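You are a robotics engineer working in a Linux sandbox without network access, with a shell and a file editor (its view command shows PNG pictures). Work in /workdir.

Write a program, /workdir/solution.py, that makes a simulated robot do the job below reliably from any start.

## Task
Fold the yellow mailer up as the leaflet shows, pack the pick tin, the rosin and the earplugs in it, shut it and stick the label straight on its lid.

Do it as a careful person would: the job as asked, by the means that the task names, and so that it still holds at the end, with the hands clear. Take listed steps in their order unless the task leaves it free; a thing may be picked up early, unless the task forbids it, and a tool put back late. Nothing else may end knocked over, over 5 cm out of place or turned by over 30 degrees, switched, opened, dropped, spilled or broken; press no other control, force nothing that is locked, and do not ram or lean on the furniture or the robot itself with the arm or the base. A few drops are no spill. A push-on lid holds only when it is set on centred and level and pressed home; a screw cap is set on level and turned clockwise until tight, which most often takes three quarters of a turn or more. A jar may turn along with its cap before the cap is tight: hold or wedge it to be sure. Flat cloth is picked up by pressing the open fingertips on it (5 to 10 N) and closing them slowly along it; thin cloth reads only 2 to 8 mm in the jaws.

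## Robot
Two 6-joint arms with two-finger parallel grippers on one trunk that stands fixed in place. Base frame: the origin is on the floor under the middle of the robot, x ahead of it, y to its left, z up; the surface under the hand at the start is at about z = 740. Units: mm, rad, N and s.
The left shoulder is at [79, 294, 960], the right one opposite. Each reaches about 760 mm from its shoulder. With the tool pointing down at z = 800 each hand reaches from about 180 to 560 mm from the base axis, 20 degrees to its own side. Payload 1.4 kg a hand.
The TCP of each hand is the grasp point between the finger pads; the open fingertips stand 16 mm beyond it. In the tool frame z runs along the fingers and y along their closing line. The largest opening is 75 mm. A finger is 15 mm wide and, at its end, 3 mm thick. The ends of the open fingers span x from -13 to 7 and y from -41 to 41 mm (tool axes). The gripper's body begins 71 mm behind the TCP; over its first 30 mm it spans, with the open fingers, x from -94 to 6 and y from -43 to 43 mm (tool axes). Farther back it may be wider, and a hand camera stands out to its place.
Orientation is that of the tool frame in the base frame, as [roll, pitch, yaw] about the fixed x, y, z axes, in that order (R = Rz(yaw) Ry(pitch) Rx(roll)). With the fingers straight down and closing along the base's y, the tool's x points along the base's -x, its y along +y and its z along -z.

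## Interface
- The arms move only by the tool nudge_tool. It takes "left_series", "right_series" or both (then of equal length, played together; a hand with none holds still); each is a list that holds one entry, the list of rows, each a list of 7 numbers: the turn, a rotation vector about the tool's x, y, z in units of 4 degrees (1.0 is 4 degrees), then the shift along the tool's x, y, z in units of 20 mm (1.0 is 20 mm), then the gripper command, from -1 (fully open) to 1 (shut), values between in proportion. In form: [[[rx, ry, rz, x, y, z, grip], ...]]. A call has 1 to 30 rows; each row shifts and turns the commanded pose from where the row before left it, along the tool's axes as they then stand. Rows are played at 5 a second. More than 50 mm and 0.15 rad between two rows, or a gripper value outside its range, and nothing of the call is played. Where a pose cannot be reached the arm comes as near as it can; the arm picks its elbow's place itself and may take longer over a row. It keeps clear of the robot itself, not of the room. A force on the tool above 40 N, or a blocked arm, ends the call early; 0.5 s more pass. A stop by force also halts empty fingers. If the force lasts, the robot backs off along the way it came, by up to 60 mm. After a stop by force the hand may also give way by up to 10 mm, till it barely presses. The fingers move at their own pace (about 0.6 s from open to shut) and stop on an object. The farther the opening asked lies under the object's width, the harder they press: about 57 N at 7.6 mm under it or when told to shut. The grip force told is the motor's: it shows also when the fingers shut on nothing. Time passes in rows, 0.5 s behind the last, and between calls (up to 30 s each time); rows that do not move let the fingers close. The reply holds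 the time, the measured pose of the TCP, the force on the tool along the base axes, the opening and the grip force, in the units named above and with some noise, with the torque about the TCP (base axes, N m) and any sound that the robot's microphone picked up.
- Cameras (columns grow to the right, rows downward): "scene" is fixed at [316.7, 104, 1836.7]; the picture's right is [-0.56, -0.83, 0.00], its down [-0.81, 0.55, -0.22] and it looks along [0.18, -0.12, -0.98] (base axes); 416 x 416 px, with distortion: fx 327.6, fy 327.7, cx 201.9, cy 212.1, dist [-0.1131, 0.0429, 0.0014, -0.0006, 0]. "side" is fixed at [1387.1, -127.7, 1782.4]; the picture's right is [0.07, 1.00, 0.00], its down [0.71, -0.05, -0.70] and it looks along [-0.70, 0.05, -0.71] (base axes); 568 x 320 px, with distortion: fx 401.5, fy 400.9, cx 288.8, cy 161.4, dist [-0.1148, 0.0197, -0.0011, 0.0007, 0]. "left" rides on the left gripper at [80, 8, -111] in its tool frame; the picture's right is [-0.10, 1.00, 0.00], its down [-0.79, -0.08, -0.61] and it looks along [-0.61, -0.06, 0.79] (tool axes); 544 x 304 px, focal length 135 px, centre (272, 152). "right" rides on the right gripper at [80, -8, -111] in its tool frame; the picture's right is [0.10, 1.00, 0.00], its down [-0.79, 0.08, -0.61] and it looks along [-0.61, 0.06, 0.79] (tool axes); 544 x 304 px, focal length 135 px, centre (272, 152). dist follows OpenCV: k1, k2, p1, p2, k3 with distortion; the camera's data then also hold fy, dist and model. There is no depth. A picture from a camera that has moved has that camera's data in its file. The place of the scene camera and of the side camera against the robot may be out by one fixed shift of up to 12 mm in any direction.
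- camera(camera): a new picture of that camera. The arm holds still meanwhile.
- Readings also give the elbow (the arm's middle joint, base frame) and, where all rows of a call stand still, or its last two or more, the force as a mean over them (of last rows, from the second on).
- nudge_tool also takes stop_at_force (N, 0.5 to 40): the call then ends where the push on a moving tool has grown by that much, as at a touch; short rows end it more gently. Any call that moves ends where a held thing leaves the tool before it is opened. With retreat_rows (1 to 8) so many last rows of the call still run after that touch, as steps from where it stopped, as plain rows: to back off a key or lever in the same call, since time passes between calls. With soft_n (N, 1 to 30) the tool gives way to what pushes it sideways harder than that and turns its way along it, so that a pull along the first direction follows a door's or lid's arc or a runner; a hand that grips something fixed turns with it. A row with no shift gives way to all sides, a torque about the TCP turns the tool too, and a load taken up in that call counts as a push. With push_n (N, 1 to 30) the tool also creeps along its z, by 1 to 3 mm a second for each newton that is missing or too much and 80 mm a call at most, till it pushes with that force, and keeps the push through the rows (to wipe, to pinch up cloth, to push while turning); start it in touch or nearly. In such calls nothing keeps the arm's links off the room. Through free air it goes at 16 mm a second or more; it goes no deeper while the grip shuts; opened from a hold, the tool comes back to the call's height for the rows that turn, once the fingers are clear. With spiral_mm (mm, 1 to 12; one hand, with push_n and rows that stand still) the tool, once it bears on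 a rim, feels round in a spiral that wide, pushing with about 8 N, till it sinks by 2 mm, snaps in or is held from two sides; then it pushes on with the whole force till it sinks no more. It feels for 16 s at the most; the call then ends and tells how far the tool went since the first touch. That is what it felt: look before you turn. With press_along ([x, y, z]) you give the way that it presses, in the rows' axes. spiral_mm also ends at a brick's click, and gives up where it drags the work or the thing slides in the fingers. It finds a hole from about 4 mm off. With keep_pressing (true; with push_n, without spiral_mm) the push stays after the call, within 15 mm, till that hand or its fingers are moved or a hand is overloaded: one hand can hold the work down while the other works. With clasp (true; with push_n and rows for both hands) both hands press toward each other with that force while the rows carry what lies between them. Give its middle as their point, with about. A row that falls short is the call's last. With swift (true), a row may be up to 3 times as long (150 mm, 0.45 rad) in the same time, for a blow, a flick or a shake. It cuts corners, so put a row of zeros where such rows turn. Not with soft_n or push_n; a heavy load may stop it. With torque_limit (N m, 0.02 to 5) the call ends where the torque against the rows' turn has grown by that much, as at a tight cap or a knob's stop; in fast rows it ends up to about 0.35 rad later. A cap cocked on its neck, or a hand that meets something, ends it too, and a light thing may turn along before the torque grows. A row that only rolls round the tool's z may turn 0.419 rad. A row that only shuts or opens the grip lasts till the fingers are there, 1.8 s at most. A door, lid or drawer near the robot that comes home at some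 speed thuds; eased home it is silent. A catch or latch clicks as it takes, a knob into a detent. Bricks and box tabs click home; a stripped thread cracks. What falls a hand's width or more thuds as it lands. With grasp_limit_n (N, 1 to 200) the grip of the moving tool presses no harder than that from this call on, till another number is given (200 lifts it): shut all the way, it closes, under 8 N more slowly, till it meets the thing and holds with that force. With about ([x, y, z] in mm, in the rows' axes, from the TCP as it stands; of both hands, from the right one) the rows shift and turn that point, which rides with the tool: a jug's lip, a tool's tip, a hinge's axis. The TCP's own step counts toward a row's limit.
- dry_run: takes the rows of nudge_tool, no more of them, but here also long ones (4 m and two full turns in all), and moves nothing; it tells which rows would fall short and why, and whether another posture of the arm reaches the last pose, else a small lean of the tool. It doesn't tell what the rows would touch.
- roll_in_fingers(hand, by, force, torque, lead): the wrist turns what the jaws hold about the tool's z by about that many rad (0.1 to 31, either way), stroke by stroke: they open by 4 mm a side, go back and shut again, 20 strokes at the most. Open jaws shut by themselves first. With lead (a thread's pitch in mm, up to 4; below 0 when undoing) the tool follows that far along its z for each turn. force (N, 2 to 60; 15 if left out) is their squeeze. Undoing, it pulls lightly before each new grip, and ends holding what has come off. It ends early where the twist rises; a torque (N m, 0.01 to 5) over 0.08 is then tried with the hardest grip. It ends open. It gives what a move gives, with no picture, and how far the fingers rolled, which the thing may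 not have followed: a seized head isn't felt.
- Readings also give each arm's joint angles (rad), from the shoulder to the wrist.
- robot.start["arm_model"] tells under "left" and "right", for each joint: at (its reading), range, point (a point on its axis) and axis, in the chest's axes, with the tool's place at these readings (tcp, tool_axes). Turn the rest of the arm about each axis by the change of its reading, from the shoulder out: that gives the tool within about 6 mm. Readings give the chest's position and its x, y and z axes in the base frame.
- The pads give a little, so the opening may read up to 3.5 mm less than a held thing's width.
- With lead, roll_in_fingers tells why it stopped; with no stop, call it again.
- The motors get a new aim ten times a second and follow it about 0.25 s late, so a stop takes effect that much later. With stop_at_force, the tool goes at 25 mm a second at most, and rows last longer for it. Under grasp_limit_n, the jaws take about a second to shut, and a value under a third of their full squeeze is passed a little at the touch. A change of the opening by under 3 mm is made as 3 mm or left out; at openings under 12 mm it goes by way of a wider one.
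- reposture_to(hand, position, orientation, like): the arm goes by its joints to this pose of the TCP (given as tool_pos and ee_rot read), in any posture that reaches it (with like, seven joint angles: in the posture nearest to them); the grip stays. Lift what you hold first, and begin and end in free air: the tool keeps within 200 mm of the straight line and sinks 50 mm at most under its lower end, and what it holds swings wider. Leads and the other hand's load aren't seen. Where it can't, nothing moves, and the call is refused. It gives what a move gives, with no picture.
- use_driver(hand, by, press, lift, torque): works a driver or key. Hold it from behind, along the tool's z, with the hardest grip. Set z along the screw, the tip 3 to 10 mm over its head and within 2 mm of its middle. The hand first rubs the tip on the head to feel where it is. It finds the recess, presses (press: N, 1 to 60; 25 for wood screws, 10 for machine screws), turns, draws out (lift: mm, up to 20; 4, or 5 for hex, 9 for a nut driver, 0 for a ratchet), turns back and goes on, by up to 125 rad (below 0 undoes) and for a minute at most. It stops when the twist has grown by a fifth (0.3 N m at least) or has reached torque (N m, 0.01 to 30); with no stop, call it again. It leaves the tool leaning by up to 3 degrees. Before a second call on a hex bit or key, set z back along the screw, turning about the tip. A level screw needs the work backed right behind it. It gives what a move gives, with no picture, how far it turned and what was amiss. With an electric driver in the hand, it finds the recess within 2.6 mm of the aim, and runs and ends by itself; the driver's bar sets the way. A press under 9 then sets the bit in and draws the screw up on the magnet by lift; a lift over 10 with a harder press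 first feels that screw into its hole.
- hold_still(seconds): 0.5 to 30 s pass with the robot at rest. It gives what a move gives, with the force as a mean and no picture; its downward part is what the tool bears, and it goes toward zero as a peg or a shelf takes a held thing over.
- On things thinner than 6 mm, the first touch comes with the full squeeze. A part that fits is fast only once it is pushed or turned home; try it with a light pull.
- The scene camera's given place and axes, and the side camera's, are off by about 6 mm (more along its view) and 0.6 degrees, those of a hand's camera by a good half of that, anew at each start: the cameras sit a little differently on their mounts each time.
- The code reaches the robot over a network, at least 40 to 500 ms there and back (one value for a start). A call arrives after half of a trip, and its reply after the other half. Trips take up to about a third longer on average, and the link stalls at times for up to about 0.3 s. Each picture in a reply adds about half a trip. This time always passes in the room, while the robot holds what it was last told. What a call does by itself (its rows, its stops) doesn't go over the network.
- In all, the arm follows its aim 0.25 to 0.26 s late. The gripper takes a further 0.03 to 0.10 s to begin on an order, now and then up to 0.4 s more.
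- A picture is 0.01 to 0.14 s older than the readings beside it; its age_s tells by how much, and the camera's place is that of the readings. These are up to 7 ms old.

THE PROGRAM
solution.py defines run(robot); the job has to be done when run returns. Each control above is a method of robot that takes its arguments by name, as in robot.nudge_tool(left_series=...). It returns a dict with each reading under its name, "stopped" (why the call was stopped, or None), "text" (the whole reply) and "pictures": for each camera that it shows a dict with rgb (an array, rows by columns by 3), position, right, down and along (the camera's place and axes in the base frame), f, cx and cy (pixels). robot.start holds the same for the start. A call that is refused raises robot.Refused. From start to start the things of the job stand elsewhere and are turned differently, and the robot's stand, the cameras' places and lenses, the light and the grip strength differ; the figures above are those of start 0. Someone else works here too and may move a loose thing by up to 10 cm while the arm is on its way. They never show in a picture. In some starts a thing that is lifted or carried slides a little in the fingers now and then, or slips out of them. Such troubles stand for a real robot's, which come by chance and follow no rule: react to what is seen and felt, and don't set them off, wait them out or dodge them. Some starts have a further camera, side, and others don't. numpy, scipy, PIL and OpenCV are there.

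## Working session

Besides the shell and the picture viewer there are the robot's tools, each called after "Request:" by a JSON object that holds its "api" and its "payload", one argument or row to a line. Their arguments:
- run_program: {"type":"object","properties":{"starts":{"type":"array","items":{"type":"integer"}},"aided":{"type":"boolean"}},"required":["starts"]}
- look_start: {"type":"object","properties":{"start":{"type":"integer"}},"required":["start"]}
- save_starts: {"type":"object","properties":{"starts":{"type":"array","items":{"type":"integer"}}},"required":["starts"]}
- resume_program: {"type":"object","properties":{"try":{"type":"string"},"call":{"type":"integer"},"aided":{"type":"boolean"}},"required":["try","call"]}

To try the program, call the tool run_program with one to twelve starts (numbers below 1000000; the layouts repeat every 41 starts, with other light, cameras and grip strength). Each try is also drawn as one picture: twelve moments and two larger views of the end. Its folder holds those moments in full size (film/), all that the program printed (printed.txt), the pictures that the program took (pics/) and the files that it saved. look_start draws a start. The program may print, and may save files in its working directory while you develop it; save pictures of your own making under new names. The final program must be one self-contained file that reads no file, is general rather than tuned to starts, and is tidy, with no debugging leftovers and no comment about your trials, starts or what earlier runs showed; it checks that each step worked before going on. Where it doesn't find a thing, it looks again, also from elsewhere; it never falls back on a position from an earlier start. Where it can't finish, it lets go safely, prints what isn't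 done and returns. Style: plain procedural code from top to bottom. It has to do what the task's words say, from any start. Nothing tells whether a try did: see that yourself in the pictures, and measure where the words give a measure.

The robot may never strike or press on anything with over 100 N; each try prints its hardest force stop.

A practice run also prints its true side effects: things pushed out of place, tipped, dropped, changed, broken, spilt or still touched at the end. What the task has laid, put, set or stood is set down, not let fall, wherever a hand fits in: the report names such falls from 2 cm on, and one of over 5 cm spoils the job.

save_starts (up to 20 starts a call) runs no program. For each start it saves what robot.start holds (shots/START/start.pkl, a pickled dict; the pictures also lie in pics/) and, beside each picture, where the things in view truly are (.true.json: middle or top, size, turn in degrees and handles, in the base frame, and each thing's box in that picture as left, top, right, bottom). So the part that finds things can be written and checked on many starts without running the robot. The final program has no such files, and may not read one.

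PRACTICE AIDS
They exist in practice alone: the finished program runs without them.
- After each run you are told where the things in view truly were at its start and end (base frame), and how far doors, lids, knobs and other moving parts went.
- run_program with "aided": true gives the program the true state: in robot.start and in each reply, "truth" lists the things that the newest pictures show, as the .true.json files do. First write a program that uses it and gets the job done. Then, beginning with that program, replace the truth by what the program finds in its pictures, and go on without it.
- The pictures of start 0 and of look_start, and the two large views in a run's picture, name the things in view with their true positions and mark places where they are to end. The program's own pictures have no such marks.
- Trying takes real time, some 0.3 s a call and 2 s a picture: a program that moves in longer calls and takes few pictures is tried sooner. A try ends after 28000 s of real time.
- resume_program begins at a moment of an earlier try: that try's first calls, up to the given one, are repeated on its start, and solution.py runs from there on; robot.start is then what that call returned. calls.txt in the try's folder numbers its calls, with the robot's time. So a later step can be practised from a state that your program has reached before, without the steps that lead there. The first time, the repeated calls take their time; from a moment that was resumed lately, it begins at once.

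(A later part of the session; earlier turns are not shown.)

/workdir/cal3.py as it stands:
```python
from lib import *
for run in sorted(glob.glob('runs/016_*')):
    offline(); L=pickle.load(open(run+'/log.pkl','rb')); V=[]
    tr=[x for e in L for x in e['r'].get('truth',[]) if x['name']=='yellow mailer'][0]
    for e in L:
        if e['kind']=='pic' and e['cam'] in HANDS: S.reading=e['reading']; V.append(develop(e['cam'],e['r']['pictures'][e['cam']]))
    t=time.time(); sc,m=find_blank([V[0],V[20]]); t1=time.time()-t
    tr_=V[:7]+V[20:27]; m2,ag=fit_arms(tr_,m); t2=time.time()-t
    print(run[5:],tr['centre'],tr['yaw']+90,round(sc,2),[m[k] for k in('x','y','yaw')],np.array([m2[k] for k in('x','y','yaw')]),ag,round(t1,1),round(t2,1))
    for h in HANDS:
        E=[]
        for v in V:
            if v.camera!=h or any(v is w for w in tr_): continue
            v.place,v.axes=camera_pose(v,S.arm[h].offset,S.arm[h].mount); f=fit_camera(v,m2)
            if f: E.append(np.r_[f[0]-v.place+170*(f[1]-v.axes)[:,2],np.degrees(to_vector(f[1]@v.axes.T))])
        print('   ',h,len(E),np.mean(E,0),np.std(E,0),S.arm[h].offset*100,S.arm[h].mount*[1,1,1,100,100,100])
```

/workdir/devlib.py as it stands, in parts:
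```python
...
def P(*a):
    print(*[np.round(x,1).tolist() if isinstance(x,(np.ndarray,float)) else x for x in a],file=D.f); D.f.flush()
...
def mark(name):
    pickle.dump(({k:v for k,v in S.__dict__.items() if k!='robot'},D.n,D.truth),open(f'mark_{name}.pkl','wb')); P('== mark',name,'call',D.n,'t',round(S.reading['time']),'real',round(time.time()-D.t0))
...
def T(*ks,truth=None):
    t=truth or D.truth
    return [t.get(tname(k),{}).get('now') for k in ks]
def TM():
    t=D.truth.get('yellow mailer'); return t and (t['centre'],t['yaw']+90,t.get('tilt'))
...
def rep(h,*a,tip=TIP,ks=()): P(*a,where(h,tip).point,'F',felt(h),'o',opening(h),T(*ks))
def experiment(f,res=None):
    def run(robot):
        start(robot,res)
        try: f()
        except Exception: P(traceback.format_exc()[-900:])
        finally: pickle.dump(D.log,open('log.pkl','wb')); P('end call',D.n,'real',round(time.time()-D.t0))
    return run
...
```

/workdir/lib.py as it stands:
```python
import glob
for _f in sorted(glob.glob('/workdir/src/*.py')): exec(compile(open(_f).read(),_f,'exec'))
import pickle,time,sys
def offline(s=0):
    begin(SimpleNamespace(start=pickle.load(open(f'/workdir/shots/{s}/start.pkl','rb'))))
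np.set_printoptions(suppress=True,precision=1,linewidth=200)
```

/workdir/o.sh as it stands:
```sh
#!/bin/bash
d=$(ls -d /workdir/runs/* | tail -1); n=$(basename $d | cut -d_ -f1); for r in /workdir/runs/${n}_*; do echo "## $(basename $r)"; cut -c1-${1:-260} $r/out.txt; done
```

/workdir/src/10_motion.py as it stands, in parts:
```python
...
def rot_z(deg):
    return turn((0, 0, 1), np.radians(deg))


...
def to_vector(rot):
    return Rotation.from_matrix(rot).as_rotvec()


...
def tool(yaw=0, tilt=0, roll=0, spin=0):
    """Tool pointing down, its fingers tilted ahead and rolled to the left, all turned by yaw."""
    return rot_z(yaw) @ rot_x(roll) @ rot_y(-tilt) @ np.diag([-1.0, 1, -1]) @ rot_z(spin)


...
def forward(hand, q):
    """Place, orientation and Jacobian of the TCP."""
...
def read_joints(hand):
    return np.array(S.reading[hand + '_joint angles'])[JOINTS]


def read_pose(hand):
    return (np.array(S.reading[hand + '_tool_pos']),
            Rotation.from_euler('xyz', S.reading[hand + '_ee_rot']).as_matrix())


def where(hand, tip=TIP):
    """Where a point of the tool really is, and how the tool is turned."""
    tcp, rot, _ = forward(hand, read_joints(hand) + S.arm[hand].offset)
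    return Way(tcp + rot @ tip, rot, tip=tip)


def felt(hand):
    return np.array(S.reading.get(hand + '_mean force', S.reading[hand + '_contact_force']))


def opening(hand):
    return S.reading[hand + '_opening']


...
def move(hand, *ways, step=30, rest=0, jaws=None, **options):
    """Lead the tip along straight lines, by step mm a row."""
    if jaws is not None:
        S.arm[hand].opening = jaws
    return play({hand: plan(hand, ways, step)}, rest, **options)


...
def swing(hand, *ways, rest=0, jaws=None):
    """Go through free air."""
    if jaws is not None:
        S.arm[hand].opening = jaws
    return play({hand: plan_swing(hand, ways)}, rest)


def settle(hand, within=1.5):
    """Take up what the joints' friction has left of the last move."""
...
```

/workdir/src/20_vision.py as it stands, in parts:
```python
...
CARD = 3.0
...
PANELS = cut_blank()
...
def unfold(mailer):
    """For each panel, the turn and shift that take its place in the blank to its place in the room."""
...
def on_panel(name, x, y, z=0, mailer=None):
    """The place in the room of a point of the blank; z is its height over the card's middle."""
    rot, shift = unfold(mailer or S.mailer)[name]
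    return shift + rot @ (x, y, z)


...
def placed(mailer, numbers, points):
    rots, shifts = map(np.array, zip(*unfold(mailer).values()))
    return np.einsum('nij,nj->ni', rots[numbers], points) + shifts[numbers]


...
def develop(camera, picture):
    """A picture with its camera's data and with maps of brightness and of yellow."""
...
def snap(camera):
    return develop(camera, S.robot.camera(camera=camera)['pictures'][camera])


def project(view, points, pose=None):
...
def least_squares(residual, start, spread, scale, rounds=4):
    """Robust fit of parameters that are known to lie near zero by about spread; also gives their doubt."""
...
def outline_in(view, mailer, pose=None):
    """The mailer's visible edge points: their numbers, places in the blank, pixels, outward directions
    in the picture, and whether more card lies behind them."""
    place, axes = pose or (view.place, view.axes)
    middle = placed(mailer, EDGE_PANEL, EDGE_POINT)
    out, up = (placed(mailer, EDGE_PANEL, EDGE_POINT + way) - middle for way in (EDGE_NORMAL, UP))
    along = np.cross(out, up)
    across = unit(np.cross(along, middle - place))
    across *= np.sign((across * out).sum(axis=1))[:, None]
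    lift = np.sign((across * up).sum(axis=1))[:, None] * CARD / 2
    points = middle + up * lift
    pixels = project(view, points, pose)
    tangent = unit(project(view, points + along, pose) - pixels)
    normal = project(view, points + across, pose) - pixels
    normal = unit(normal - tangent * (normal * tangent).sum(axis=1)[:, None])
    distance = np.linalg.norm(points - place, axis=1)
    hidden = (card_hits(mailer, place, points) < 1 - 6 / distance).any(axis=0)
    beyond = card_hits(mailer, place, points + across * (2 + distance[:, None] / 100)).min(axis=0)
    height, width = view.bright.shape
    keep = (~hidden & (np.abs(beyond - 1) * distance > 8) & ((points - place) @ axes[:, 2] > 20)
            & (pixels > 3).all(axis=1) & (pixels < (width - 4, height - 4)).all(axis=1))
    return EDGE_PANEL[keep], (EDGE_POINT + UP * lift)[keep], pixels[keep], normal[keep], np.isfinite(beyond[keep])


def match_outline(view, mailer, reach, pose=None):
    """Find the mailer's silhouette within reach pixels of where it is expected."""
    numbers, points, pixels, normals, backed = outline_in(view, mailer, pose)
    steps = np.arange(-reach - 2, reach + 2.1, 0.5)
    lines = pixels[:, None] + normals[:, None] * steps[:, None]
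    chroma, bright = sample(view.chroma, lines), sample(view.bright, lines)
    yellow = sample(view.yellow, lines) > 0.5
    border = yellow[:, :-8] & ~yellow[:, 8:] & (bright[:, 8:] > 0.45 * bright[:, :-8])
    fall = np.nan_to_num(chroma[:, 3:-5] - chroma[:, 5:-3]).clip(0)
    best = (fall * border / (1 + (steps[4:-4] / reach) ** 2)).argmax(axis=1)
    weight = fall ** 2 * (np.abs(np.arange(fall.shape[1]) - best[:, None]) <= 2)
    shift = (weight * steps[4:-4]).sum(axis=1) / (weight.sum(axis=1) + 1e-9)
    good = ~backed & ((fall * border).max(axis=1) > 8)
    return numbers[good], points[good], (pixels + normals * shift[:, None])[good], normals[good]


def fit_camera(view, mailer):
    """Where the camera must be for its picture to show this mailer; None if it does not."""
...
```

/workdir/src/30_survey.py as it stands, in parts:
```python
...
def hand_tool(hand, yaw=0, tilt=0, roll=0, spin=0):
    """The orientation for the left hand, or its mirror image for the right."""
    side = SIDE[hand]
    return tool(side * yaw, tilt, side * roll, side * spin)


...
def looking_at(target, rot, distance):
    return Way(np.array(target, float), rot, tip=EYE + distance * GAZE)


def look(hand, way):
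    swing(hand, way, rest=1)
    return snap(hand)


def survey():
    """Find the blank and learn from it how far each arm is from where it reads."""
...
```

```bash
cd /workdir
cat >> src/20_vision.py <<'E'


def track(views, creases=(), reaches=(14, 8, 4, 2.5), mailer=None):
    """Fit the mailer's place and these creases to the views. Gives the fit and the doubt of each value."""
    def changed(values):
        return {**mailer, **{name: mailer[name] + value for name, value in zip(names, values)}}

    def residual(values):
        state = changed(values)
        return np.concatenate([((project(view, placed(state, numbers, points)) - pixels) * normals).sum(axis=1)
                               for view, (numbers, points, pixels, normals) in zip(views, matches)])

    mailer, names = mailer or S.mailer, ['x', 'y', 'yaw', *creases]
    values, spread = np.zeros(len(names)), vec(8, 8, 3, *[6] * len(creases))
    for reach in reaches:
        matches = [match_outline(view, changed(values), reach) for view in views]
        values, doubt = least_squares(residual, values, spread, max(1, reach / 3), rounds=2)
    return changed(values), dict(zip(names, doubt))
E
cat > src/40_fold.py <<'E'


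# ---------------------------------------------------------------- holding and creasing

def spot(x, y, z=0):
    """The place in the room of a point in the mailer's frame."""
    return vec(S.mailer['x'], S.mailer['y'], TABLE) + rot_z(S.mailer['yaw']) @ (x, y, z)


def facing(hand, *angles, **named):
    """A hand's orientation in the mailer's frame."""
    return rot_z(S.mailer['yaw']) @ hand_tool(hand, *angles, **named)


def lowest_corner(rot, y=0):
    """The corner of the fingertips that touches first from above."""
    return vec(-13 if rot[2, 0] > 0.05 else 7 if rot[2, 0] < -0.05 else -3, y, 16)


def press(hand, point, rot, force, jaws=OPEN):
    """Come down on a flat card and keep pressing on it."""
    way = Way(point, rot, tip=lowest_corner(rot))
    swing(hand, way._replace(point=point + 60 * UP), jaws=jaws)
    move(hand, way._replace(point=point + 10 * UP), step=20)
    move(hand, way, way._replace(force=-3 * UP), step=4)
    move(hand, way._replace(force=-force * UP), rest=1)
    S.arm[hand].pressing = way


def let_go(hand, rise=60):
    way = S.arm[hand].pressing
    move(hand, way._replace(point=where(hand, way.tip).point), rest=1)
    move(hand, way._replace(point=way.point + 10 * UP), way._replace(point=way.point + rise * UP))


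def on_arc(name, x, y, angle):
    """With a crease at this angle: a point of its panel, the way out from the crease and the way it folds."""
    rot, shift = unfold({**S.mailer, name: angle})[name[0] if isinstance(name, tuple) else name]
    return shift + rot @ (x, y, 0), rot @ (*PANELS[name].outward, 0), rot[:, 2]
E
cat > solution.py <<'E'
exec(open('/workdir/devlib.py').read())
def exp():
    press('right',spot(-15,-10,3),facing('right',-75,35),20); rep('right','held')
    v=look('left',looking_at(spot(120,0),facing('left',-20,10,-20),300)); S.mailer,_=track([v]); P(S.mailer['x'],S.mailer['y'],S.mailer['yaw'])
    mark('held')
    h='left'; R=facing(h,0,0,-40,90); tip=vec(7,0,16); ks=('back','lid','tuck','left wing')
    arc=lambda a:on_arc('back',236,110,a)
    E,u,n=arc(0); E=E-1.5*UP
    swing(h,Way(E+14*u+50*UP,R,tip=tip),jaws=0)
    move(h,Way(E+14*u+8*UP,R,tip=tip),step=15); settle(h); rep(h,'above',tip=tip)
    move(h,Way(E+14*u,R,-2*UP,tip),step=3,rest=1); rep(h,'table',tip=tip)
    move(h,Way(E+3*u,R,-1.5*UP-2*u,tip),step=3); rep(h,'slide',tip=tip)
    move(h,Way(E+3*u,R,-1*UP-6*u,tip),step=3,rest=1); rep(h,'push',tip=tip); snap(h)
    for a in range(0,90,10):
        W=[]
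        for b in np.arange(a+2,a+10.1,2):
            E,u,n=arc(b); W.append(Way(E-1.5*UP+3*arc(0)[1],R,-6*u+1.3*n,tip))
        move(h,*W,step=10); rep(h,a+10,W[-1].point,tip=tip,ks=ks)
        if a in(10,40,80): snap('side'); snap(h)
run=experiment(exp,('018','cal'))
E
```

```text
(no output)
```

Request:
{"api": "resume_program", "payload": {
  "try": "018_start12",
  "call": 38,
  "aided": true
}}

```text
start 12: the program crashed; ended at 94 s after 6 calls; force stops 0; side effects: merch mailer is still touched; picture: runs/020_start12/film.png
truly, at the start (base frame, mm): yellow mailer middle [334.0, 1.0, 741.0], turned -89.0 degrees; pick tin middle [260.0, 361.0, 748.0], turned -108.0 degrees; yellow mailer inside top [338.0, 1.0, 743.0], turned -89.0 degrees; rosin middle [469.0, 374.0, 748.0], turned -80.0 degrees; earplugs middle [374.0, 350.0, 748.0], turned -97.0 degrees; label middle [342.0, -362.0, 815.0], turned -102.0 degrees; yellow mailer left inner wall middle [330.0, 221.0, 741.0], turned to 0.0 degrees (shut 90.0, open 0.0); yellow mailer left wall top middle [330.0, 181.0, 741.0], turned to 0.0 degrees (shut 90.0, open 0.0); yellow mailer front wall middle [238.0, -1.0, 741.0], turned to 0.0 degrees (shut 90.0, open 0.0); yellow mailer right front ear middle [241.0, -128.0, 741.0], turned to -0.0 degrees (shut 90.0, open 0.0); yellow mailer left outer wall middle [331.0, 141.0, 741.0], turned to -0.0 degrees (shut 90.0, open 0.0); yellow mailer right outer wall middle [336.0, -140.0, 741.0], turned to -0.0 degrees (shut 90.0, open 0.0); yellow mailer left back ear middle [426.0, 129.0, 741.0], turned to 0.0 degrees (shut 90.0, open 0.0); yellow mailer right wall top middle [337.0, -180.0, 741.0], turned to 0.0 degrees (shut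 90.0, open 0.0); yellow mailer back wall middle [430.0, 2.0, 741.0], turned to -0.0 degrees (shut 90.0, open 0.0); yellow mailer left front ear middle [237.0, 125.0, 741.0], turned to -0.0 degrees (shut 90.0, open 0.0)
truly, at the end (base frame, mm): yellow mailer middle [334.0, 1.0, 741.0], turned -89.0 degrees; pick tin middle [260.0, 361.0, 748.0], turned -108.0 degrees; yellow mailer inside top [338.0, 1.0, 743.0], turned -89.0 degrees; rosin middle [469.0, 374.0, 748.0], turned -80.0 degrees; earplugs middle [374.0, 350.0, 748.0], turned -97.0 degrees; label middle [342.0, -362.0, 815.0], turned -102.0 degrees; yellow mailer front wall middle [238.0, -1.0, 741.0], turned to 0.0 degrees (shut 90.0, open 0.0); yellow mailer back wall middle [430.0, 3.0, 741.0], turned to 0.0 degrees (shut 90.0, open 0.0); yellow mailer left outer wall middle [331.0, 141.0, 741.0], turned to 0.0 degrees (shut 90.0, open 0.0); yellow mailer right outer wall middle [336.0, -140.0, 741.0], turned to 0.0 degrees (shut 90.0, open 0.0); yellow mailer right front ear middle [241.0, -128.0, 741.0], turned to 0.0 degrees (shut 90.0, open 0.0); yellow mailer left back ear middle [426.0, 129.0, 741.0], turned to 0.0 degrees (shut 90.0, open 0.0); yellow mailer left wall top middle [330.0, 182.0, 741.0], turned to -0.0 degrees (shut 90.0, open 0.0); yellow mailer left front ear middle [237.0, 125.0, 741.0], turned to 0.0 degrees (shut 90.0, open 0.0); yellow mailer right back ear middle [431.0, -124.0, 741.0], turned to 0.0 degrees (shut 90.0, open 0.0); yellow mailer right wall top middle [337.0, -180.0, 741.0], turned to -0.0 degrees (shut 90.0, open 0.0)
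truly, parts that move: yellow mailer left inner wall turns from 90 (shut) to 0 (open) degrees: 0 at the start, 0 to 0 on the way, 0 at the end; yellow mailer left wall top turns from 90 (shut) to 0 (open) degrees: 0 at the start, 0 to 0 on the way, -0 at the end; yellow mailer front wall turns from 90 (shut) to 0 (open) degrees: 0 at the start, 0 to 0 on the way, 0 at the end; yellow mailer right front ear turns from 90 (shut) to 0 (open) degrees: -0 at the start, -0 to -0 on the way, 0 at the end; yellow mailer left outer wall turns from 90 (shut) to 0 (open) degrees: -0 at the start, -0 to -0 on the way, 0 at the end; yellow mailer right outer wall turns from 90 (shut) to 0 (open) degrees: -0 at the start, -0 to -0 on the way, 0 at the end; yellow mailer left back ear turns from 90 (shut) to 0 (open) degrees: 0 at the start, 0 to 0 on the way, 0 at the end; yellow mailer right wall top turns from 90 (shut) to 0 (open) degrees: 0 at the start, 0 to 0 on the way, -0 at the end
Traceback (most recent call last):
  File "<string>", line 50, in run
_pickle.PicklingError: Can't pickle <class '<run_path>.Way'>: import of module '<run_path>' failed
```

```bash
cd /workdir; ./o.sh; python mont.py
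```

```text
## 020_start12
held [322.6, -12.2, 742.5] F [-2.5, -2.2, 25.0] o 74.9 []
344.1 -2.9 0.6
Traceback (most recent call last):
  File "<string>", line 48, in run
  File "solution.py", line 5, in exp
    mark('held')
    ~~~~^^^^^^^^
  File "<string>", line 29, in mark
_pickle.PicklingError: Can't pickle <class '<run_path>.Way'>: import of module '<run_path>' failed
Traceback (most recent call last):
  File "/workdir/mont.py", line 4, in <module>
    L=pickle.load(open(run+'/log.pkl','rb')); a=sys.argv[2] if len(sys.argv)>2 else '-6:'
EOFError: Ran out of input
```

```bash
cd /workdir; cat >> lib.py <<'E'
import types
_m=sys.modules['waymod']=types.ModuleType('waymod'); _m.Way=Way; Way.__module__='waymod'
E
cat > sim.py <<'E'
# offline check of an experiment: ideal robot, catches reach errors before a real run
exec(open('/workdir/devlib.py').read())
class Fake:
    Refused=Exception; start=None
    def __init__(s): s.path=[]
    def reply(s):
        r=dict(S.reading); r['stopped']=None; r['text']=''; r.pop('truth',None)
        for h in HANDS:
            a=S.arm[h]; q=a.goal-a.offset; p,R,_=forward(h,q); j=np.zeros(7); j[JOINTS]=q
            r[h+'_joint angles']=j; r[h+'_tool_pos']=p; r[h+'_ee_rot']=Rotation.from_matrix(R).as_euler('xyz'); r[h+'_opening']=a.opening
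        return r
    def nudge_tool(s,**k): return s.reply()
    def hold_still(s,**k): return s.reply()
E
```

```text
(no output)
```

Request:
{"api": "resume_program", "payload": {
  "try": "018_start12",
  "call": 38,
  "aided": true
}}

```text
start 12: the program ran to its end; ended at 126 s after 30 calls; force stops 0; side effects: merch mailer is still touched; picture: runs/021_start12/film.png
truly, at the start (base frame, mm): yellow mailer middle [334.0, 1.0, 741.0], turned -89.0 degrees; pick tin middle [260.0, 361.0, 748.0], turned -108.0 degrees; yellow mailer inside top [338.0, 1.0, 743.0], turned -89.0 degrees; rosin middle [469.0, 374.0, 748.0], turned -80.0 degrees; earplugs middle [374.0, 350.0, 748.0], turned -97.0 degrees; label middle [342.0, -362.0, 815.0], turned -102.0 degrees; yellow mailer left inner wall middle [330.0, 221.0, 741.0], turned to 0.0 degrees (shut 90.0, open 0.0); yellow mailer left wall top middle [330.0, 181.0, 741.0], turned to 0.0 degrees (shut 90.0, open 0.0); yellow mailer front wall middle [238.0, -1.0, 741.0], turned to 0.0 degrees (shut 90.0, open 0.0); yellow mailer right front ear middle [241.0, -128.0, 741.0], turned to -0.0 degrees (shut 90.0, open 0.0); yellow mailer left outer wall middle [331.0, 141.0, 741.0], turned to -0.0 degrees (shut 90.0, open 0.0); yellow mailer right outer wall middle [336.0, -140.0, 741.0], turned to -0.0 degrees (shut 90.0, open 0.0); yellow mailer left back ear middle [426.0, 129.0, 741.0], turned to 0.0 degrees (shut 90.0, open 0.0); yellow mailer right wall top middle [337.0, -180.0, 741.0], turned to 0.0 degrees (shut 90.0, open 0.0); yellow mailer back wall middle [430.0, 2.0, 741.0], turned to -0.0 degrees (shut 90.0, open 0.0); yellow mailer left front ear middle [237.0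, 125.0, 741.0], turned to -0.0 degrees (shut 90.0, open 0.0)
truly, at the end (base frame, mm): yellow mailer middle [334.0, 1.0, 741.0], turned -89.0 degrees; pick tin middle [260.0, 361.0, 748.0], turned -108.0 degrees; yellow mailer inside top [338.0, 1.0, 743.0], turned -89.0 degrees; rosin middle [469.0, 374.0, 748.0], turned -80.0 degrees; earplugs middle [374.0, 350.0, 748.0], turned -97.0 degrees; label middle [342.0, -362.0, 815.0], turned -102.0 degrees; yellow mailer front wall middle [238.0, -1.0, 742.0], turned to 0.0 degrees (shut 90.0, open 0.0); yellow mailer back wall middle [430.0, 3.0, 741.0], turned to 0.0 degrees (shut 90.0, open 0.0); yellow mailer right outer wall middle [337.0, -140.0, 741.0], turned to 0.0 degrees (shut 90.0, open 0.0); yellow mailer right front ear middle [242.0, -127.0, 742.0], turned to 0.0 degrees (shut 90.0, open 0.0); yellow mailer left outer wall middle [331.0, 141.0, 742.0], turned to 0.0 degrees (shut 90.0, open 0.0); yellow mailer right back ear middle [431.0, -124.0, 742.0], turned to 0.0 degrees (shut 90.0, open 0.0); yellow mailer left front ear middle [237.0, 125.0, 742.0], turned to 0.0 degrees (shut 90.0, open 0.0); yellow mailer left back ear middle [426.0, 129.0, 742.0], turned to 0.0 degrees (shut 90.0, open 0.0); yellow mailer left wall top middle [330.0, 182.0, 742.0], turned to -0.0 degrees (shut 90.0, open 0.0); yellow mailer left inner wall middle [330.0, 221.0, 742.0], turned to -0.0 degrees (shut 90.0, open 0.0)
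truly, parts that move: yellow mailer left inner wall turns from 90 (shut) to 0 (open) degrees: 0 at the start, 0 to 0 on the way, -0 at the end; yellow mailer left wall top turns from 90 (shut) to 0 (open) degrees: 0 at the start, 0 to 0 on the way, -0 at the end; yellow mailer front wall turns from 90 (shut) to 0 (open) degrees: 0 at the start, 0 to 0 on the way, 0 at the end; yellow mailer right front ear turns from 90 (shut) to 0 (open) degrees: -0 at the start, -0 to -0 on the way, 0 at the end; yellow mailer left outer wall turns from 90 (shut) to 0 (open) degrees: -0 at the start, -0 to -0 on the way, 0 at the end; yellow mailer right outer wall turns from 90 (shut) to 0 (open) degrees: -0 at the start, -0 to -0 on the way, 0 at the end; yellow mailer left back ear turns from 90 (shut) to 0 (open) degrees: 0 at the start, 0 to 0 on the way, 0 at the end; yellow mailer right wall top turns from 90 (shut) to 0 (open) degrees: 0 at the start, 0 to 0 on the way, 0 at the end
```

```bash
cd /workdir; ./o.sh; python mont.py
```

```text
## 021_start12
held [322.1, -12.2, 741.7] F [-2.5, -2.5, 25.4] o 74.9 []
344.3 -3.1 0.6
== mark held call 44 t 94 real 17
above [587.6, 111.1, 741.6] F [-2.7, 0.0, -1.1] o 0.0 []
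table [586.4, 112.1, 734.4] F [-4.3, 0.2, 3.9] o 0.0 []
slide [583.7, 110.9, 737.2] F [3.1, 1.9, 0.5] o 0.0 []
push [562.4, 111.2, 738.1] F [5.9, 0.2, 3.4] o 0.0 []
10 [579.5, 109.4, 770.7] [526.5, 108.2, 753.9] F [3.4, -0.7, -1.1] o 0.0 [0.0, -0.0, None, -0.0]
20 [571.5, 109.3, 800.5] [516.7, 108.9, 783.6] F [5.7, -0.7, -0.9] o 0.0 [0.0, -0.0, None, -0.0]
30 [558.4, 109.1, 828.5] [507.5, 109.8, 809.6] F [4.0, 0.4, -0.5] o 0.0 [0.0, -0.0, None, -0.0]
40 [540.7, 109.0, 853.8] [492.4, 112.1, 831.7] F [3.5, -0.3, -0.2] o 0.0 [0.0, -0.0, None, -0.0]
50 [518.9, 108.7, 875.6] [473.1, 113.9, 853.9] F [3.1, 0.1, -0.2] o 0.0 [0.0, -0.0, None, -0.0]
60 [493.7, 108.5, 893.3] [453.1, 116.2, 871.2] F [2.6, 0.2, 1.4] o 0.0 [0.0, -0.0, None, -0.0]
70 [465.7, 108.2, 906.3] [430.6, 118.2, 882.4] F [4.2, 0.0, -0.7] o 0.0 [0.0, -0.0, None, -0.0]
80 [435.9, 107.9, 914.3] [406.6, 119.5, 891.7] F [2.6, 0.1, -0.7] o 0.0 [0.0, -0.0, None, -0.0]
90 [405.2, 107.5, 917.0] [382.1, 119.2, 894.7] F [2.5, 0.2, 0.1] o 0.0 [0.0, -0.0, None, -0.0]
end call 68 real 73
```

View /workdir/v/m.png

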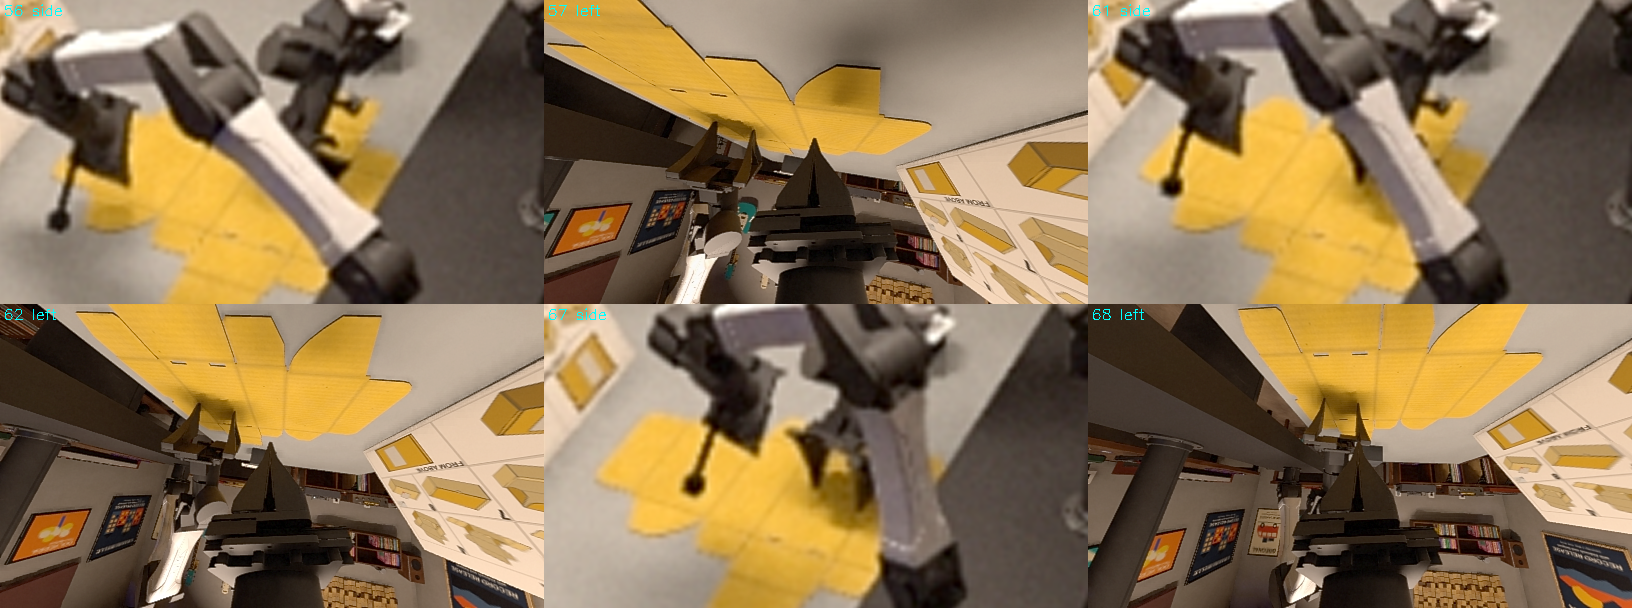

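```bash
cd /workdir; cat > chk.py <<'E'
from lib import *
for run in sys.argv[1:]:
  L=pickle.load(open(glob.glob(f'runs/{run}*')[0]+'/log.pkl','rb'))
  st=pickle.load(open(glob.glob('runs/018*')[0]+'/mark_cal.pkl','rb'))[0]
  for e in L:
    if e['cam'] not in HANDS: continue
    S.reading=e['reading']; S.arm=st['arm']; v=develop(e['cam'],e['pic']); f=fit_camera(v,st['mailer'])
    if f:
        w=where(e['cam'],vec(7,0,16)); t=f[0]+f[1]@v.axes.T@(w.point-v.place)
        print(e['n'],e['cam'],'model tip',w.point,'seen-model',t-w.point,np.degrees(to_vector(f[1]@v.axes.T)),np.round(read_joints(e['cam'])*10))
    else: print(e['n'],'no fit')
print([st['arm'][h].mount*[1,1,1,100,100,100] for h in HANDS])
E
python chk.py 018 021; python mont.py 021 1:2 1
```

```text
4 left model tip [330.9 164.6 953.3] seen-model [-1.7  1.   1.8] [-0.5 -0.2  0.4] [ 4.  3. 16. 13. 16.  0.]
7 right model tip [ 325.1 -177.5  956.5] seen-model [ 1.1 -0.2  1.4] [ 0.6 -0.2 -0.4] [ 4.  3. 16. 13. 16.  0.]
10 left model tip [274.9  37.8 829.5] seen-model [-0.9  0.2 -0.7] [ 0.1 -0.   0.3] [ 8.  5. 17.  9. 16.  3.]
12 left model tip [347.7  99.6 831.5] seen-model [-1.7  0.1 -0.1] [-0.1 -0.1  0. ] [ 7.  3. 20.  7. 16. -8.]
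14 left model tip [395.7 232.8 831.4] seen-model [0.4 0.6 1.8] [-0.3 -0.2  0.1] [  0.   2.  22.   6.  10. -18.]
16 left model tip [208.3  33.7 839. ] seen-model [ 4.1  3.9 -1.3] [-0.5 -0.2 -0.9] [ 7. -0. 28. -3. 11.  9.]
18 left model tip [190.2  45.3 834.6] seen-model [-0.   3.  -1.3] [ 0.  -0.1 -0.5] [11. -2. 26.  2. 17.  8.]
20 left model tip [277.6 -79.  834.3] seen-model [-1.3 -0.4 -1.7] [ 0.2 -0.4 -0.1] [10.  5. 18.  7. 16. 18.]
22 left model tip [310.8 122.1 828.5] seen-model [-0.2 -1.3  0.1] [-0.3 -0.5  0.3] [ 6.  6. 16. 12. 16.  1.]
25 right model tip [279.5 -48.8 831.7] seen-model [ 1.3 -1.7 -0.2] [-0.1  0.  -0.5] [ 8.  5. 17.  9. 16.  3.]
27 right model tip [ 343.1 -110.5  833.3] seen-model [-0.2 -0.1 -0.1] [0.1 0.1 0.1] [ 8.  3. 20.  7. 16. -8.]
29 right model tip [ 387.9 -241.5  830.6] seen-model [ 2.9 -0.9  1.7] [0.3 0.1 0.1] [  0.   2.  22.   6.  10. -18.]
31 right model tip [212.9 -37.5 836.9] seen-model [-5.9  5.5  1.4] [-0.6 -0.2 -0.5] [ 7. -0. 28. -3. 11.  9.]
33 right model tip [196.7 -52.5 832.6] seen-model [-2.7 -3.9 -1.4] [0.  0.1 0.7] [11. -2. 26.  2. 18.  8.]
35 right model tip [286.4  66.9 831.9] seen-model [-0.2 -0.7 -0.6] [ 0.1 -0.2  0.2] [10.  5. 18.  7. 16. 18.]
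37 right model tip [ 306.3 -131.9  833.2] seen-model [ 2.   1.9 -0.2] [-0.1 -0.6 -0.2] [ 6.  6. 16. 12. 16.  1.]
44 left model tip [355.1  70.9 822.4] seen-model [0.4 0.3 0.9] [-0.  -0.1  0.1] [ 5.  5. 18.  7. 13.  2.]
53 left model tip [562.4 111.2 738.1] seen-model [1.8 1.4 0.5] [-0.3 -0.7  0.4] [  2.  13.   8.  11.   9. -12.]
57 left model tip [516.7 108.9 783.6] seen-model [-3.2  1.2 -0.1] [-0.1  0.1 -0.1] [  2.  11.   8.  13.   9. -12.]
62 left model tip [473.1 113.9 853.9] seen-model [-1.4  1.6  1.2] [-0.2 -0.   0.1] [  3.   8.  12.  12.   9. -12.]
68 left model tip [382.1 119.2 894.7] seen-model [-1.7  1.7  0.9] [-0.2 -0.2  0.3] [  3.   3.  17.  10.  10. -11.]
[array([ 0.9,  1.5,  0.8, -0.2, -0.8, -0.1]), array([ 0.8, -1. , -0.7, -0.1, -0.8,  0.1])]
```

View /workdir/v/m.png

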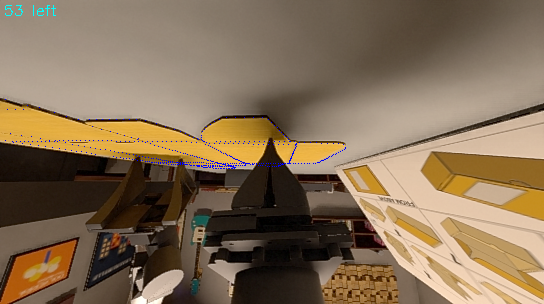

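```bash
cd /workdir; cat > v/z.py <<'E'
import sys; sys.path.insert(0,'/workdir')
from lib import *
def crop(e,c,k=6,w=400,marks=()):
    im=(255*(e['pic']['rgb']/255)**.75).astype('u1'); a=cv2.warpAffine(im,np.float32([[k,0,w/2-k*c[0]],[0,k,w/2-k*c[1]]]),(w,w),flags=cv2.INTER_CUBIC)
    for m in marks: cv2.circle(a,tuple(((m-c)*k+w/2).astype(int).tolist()),2,(0,0,255),-1)
    return a
L=pickle.load(open(glob.glob('/workdir/runs/021*')[0]+'/log.pkl','rb')); L0=pickle.load(open(glob.glob('/workdir/runs/018*')[0]+'/log.pkl','rb'))
st=pickle.load(open(glob.glob('/workdir/runs/018*')[0]+'/mark_cal.pkl','rb'))[0]; T=[]
for e,pt in ((L[1],None),(L[3],None),(L[0],None),(L0[2],None),(L0[2],(-132,50)),(L0[3],(0,257)),(L0[10],(0,-257)),(L0[4],(200,156))):
    S.reading=e['reading']; S.arm=st['arm']; v=develop(e['cam'],e['pic']); o=opening(e['cam'])/2
    if pt is None:
        M=[project(v,where(e['cam'],vec(x,y,16)).point) for x in (-13,-3,7) for y in (-o,o)]; T.append(crop(e,M[2],8,400,M))
    else:
        f=fit_camera(v,st['mailer']); T.append(crop(e,project(v,on_panel('bottom',*pt,mailer=st['mailer']),f),6,400,outline_in(v,st['mailer'],f)[2]))
cv2.imwrite('/workdir/v/m.png',np.vstack([np.hstack(T[:4]),np.hstack(T[4:])])[...,::-1])
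E
python v/z.py
```

```text
(no output)
```

View /workdir/v/m.png

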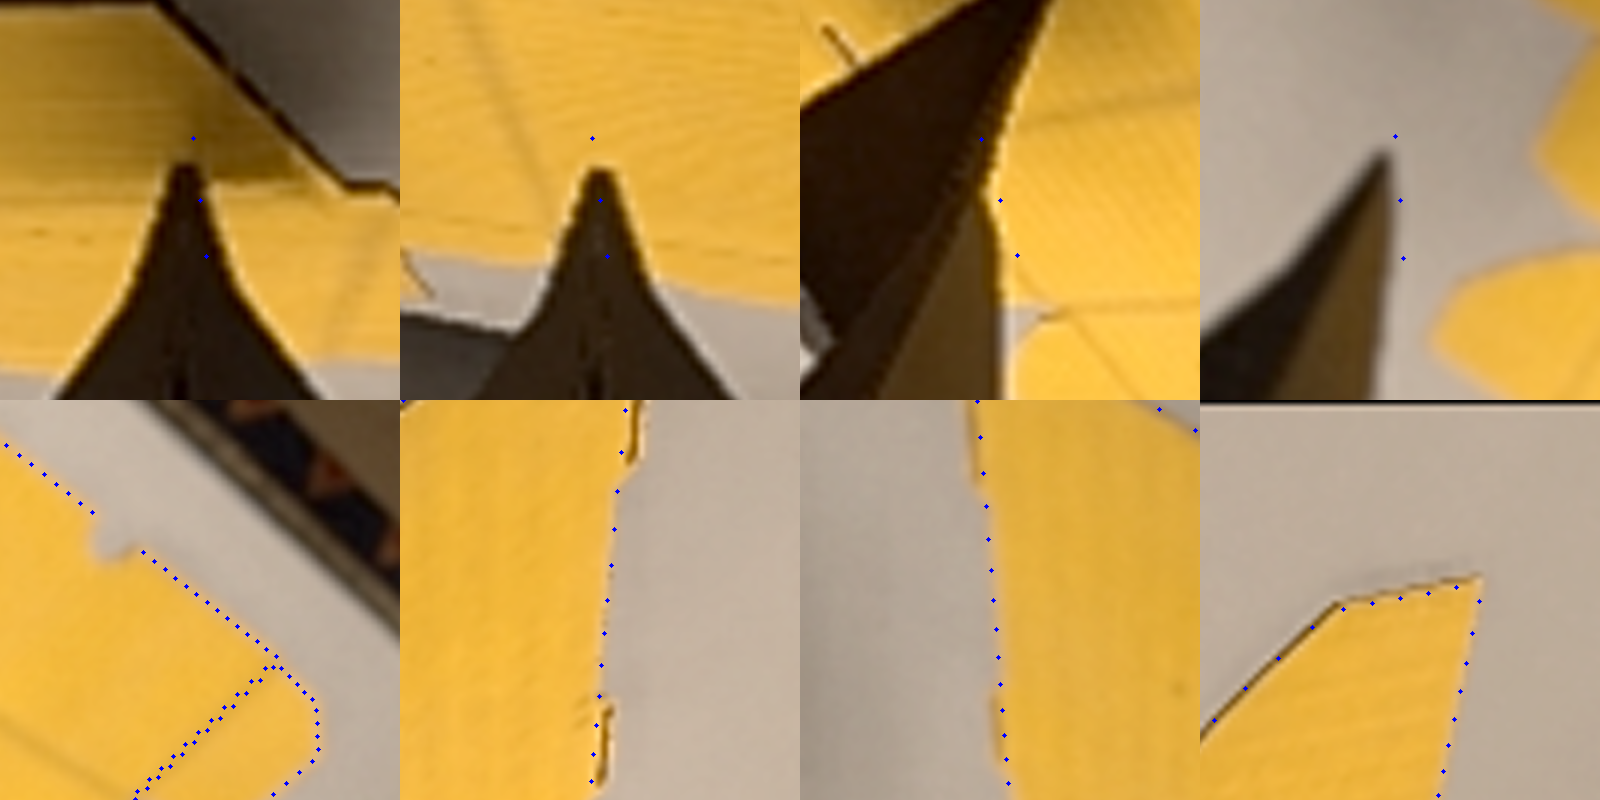

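```bash
cd /workdir; python - <<'E'
s=open('src/20_vision.py').read()
s=s.replace("lift = np.sign((across * up).sum(axis=1))[:, None] * CARD / 2","lift = np.sign(((place - middle) * up).sum(axis=1))[:, None] * CARD / 2")
s=s.replace("border = yellow[:, :-8] & ~yellow[:, 8:] & (bright[:, 8:] > 0.45 * bright[:, :-8])","border = yellow[:, :-10] & ~yellow[:, 10:] & (bright[:, 10:] > 0.4 * bright[:, :-10])")
s=s.replace("steps = np.arange(-reach - 2, reach + 2.1, 0.5)","steps = np.arange(-reach - 2, reach + 3.1, 0.5)")
s=s.replace("fall = np.nan_to_num(chroma[:, 3:-5] - chroma[:, 5:-3]).clip(0)","fall = np.nan_to_num(chroma[:, 3:-7] - chroma[:, 5:-5]).clip(0)")
s=s.replace("steps[4:-4]","steps[4:-6]")
open('src/20_vision.py','w').write(s)
E
python cal3.py; cat > solution.py <<'E'
exec(open('/workdir/devlib.py').read())
def exp():
    survey(); P(S.mailer['x'],S.mailer['y'],S.mailer['yaw'],TM(),[S.arm[h].offset*100 for h in HANDS]); mark('cal')
    h='left'
    for jaws in (0,):
      for ang in ((0,0,0,0),(0,20,0,0),(0,40,0,0),(0,-20,0,0),(0,-35,0,0),(0,0,-20,0),(0,0,-45,0),(0,0,-65,0),(0,0,-40,90),(0,0,-60,90),(0,0,-30,-70)):
        R=tool(*ang); p=spot(45,130,3)
        try:
            w=Way(p,R); swing(h,w._replace(point=p+40*UP),jaws=jaws); move(h,w._replace(point=p+10*UP),step=15); move(h,w._replace(force=-5*UP),step=4,rest=2)
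        except GiveUp as e: P(ang,e); continue
        v=snap(h); f=fit_camera(v,S.mailer); w0=where(h,vec(0,0,0))
        t=f[0]+f[1]@v.axes.T@(w0.point-v.place) if f else w0.point*np.nan
        P(ang,'down in tool',np.round(-w0.rot[2],2).tolist(),'support model',w0.point[2]-743,'seen',t[2]-743,felt(h))
        move(h,w._replace(point=p+40*UP),step=15)
run=experiment(exp)
E
```

```text
016_start18 [419.0, -24.0, 741.0] -17.0 0.72 [420, -25, -12] [415.5 -31.8 -18.8] 1.0 0.2 1.6
    left 13 [ 0.8  0.4  0.3 -0.1 -0.2  0.1] [0.8 1.5 1.1 0.1 0.2 0.2] [ 1.7  0.2 -0.2 -1.1 -2.2 -5. ] [ 0.2  1.1  0.3 -0.5 -0.3  0.1]
    right 13 [-0.  -1.   0.2  0.   0.1  0.2] [1.1 2.1 1.1 0.2 0.2 0.2] [-4.3  1.2  0.4  4.8 -1.7  7. ] [-0.8 -0.3  0.2 -0.  -0.8  0.4]
016_start22 [402.0, -88.0, 741.0] 1.0 0.85 [405, -80, 0] [400.5 -85.3   1.5] 1.0 0.2 1.7
    left 13 [-0.4  0.3 -1.1  0.2  0.1 -0.1] [0.9 1.4 1.  0.1 0.2 0.2] [-2.7  1.1  0.2  1.9 -3.7 -1.9] [-1.6 -0.8 -1.2 -0.3  0.   0.2]
    right 13 [ 0.5  0.4  0.1 -0.2 -0.   0.2] [1.2 1.4 0.4 0.1 0.1 0.2] [ 0.8  0.1  0.8 -1.1  0.4  0. ] [ 1.7  1.7  0.5  0.5 -0.3 -0.3]
016_start33 [409.0, -47.0, 741.0] -10.0 0.73 [405, -45, -6] [409.  -58.6 -12. ] 1.0 0.2 1.6
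    left 13 [-0.7 -1.7 -0.3 -0.  -0.2 -0. ] [1.5 1.3 1.2 0.2 0.1 0.2] [ 4.7 -0.2 -0.2 -5.   3.8 -3.1] [-1.3 -0.7 -0.6 -0.4 -0.6  0.3]
    right 13 [-0.4  0.5  0.2 -0.  -0.1 -0. ] [0.9 1.3 1.1 0.2 0.3 0.2] [-3.1  0.6 -0.1  4.   2.1  1.7] [ 2.   1.   0.2 -0.2 -0.1 -0.1]
016_start5 [372.0, -95.0, 741.0] -7.0 0.82 [370, -100, -6] [372.5 -95.2  -7.1] 1.0 0.2 1.6
    left 13 [-1.   1.6 -0.9  0.  -0.1  0. ] [2.  3.5 2.  0.2 0.2 0.2] [-0.1  1.   0.5 -2.5  0.8 -1.1] [-0.8  1.6  0.5 -0.2 -0.4 -0.2]
    right 13 [-0.2 -0.1 -0.8 -0.1 -0.1 -0. ] [1.4 2.7 1.6 0.2 0.2 0.2] [-0.8  0.6  0.7 -1.3 -1.  -0.4] [-2.2  2.3  2.1  0.1 -0.6 -0.3]
016_start9 [342.0, -113.0, 741.0] 17.0 0.76 [340, -135, 21] [ 350.4 -107.9   17.8] 1.0 0.2 1.5
    left 13 [ 1.  -0.5  0.3 -0.  -0.  -0.1] [0.5 1.4 1.7 0.2 0.2 0.2] [-2.3  0.3  0.2 -0.  -0.8 -6.3] [ 0.4  1.9  0.8 -0.1  0.2  0.1]
    right 13 [ 0.3  0.7  0.1 -0.2 -0.2  0.2] [1.  1.4 0.5 0.2 0.2 0.2] [ 0.8  0.3  0.3 -5.3 -1.2  3.6] [-2.2  1.   0.9 -0.5 -0.5  0.1]
```

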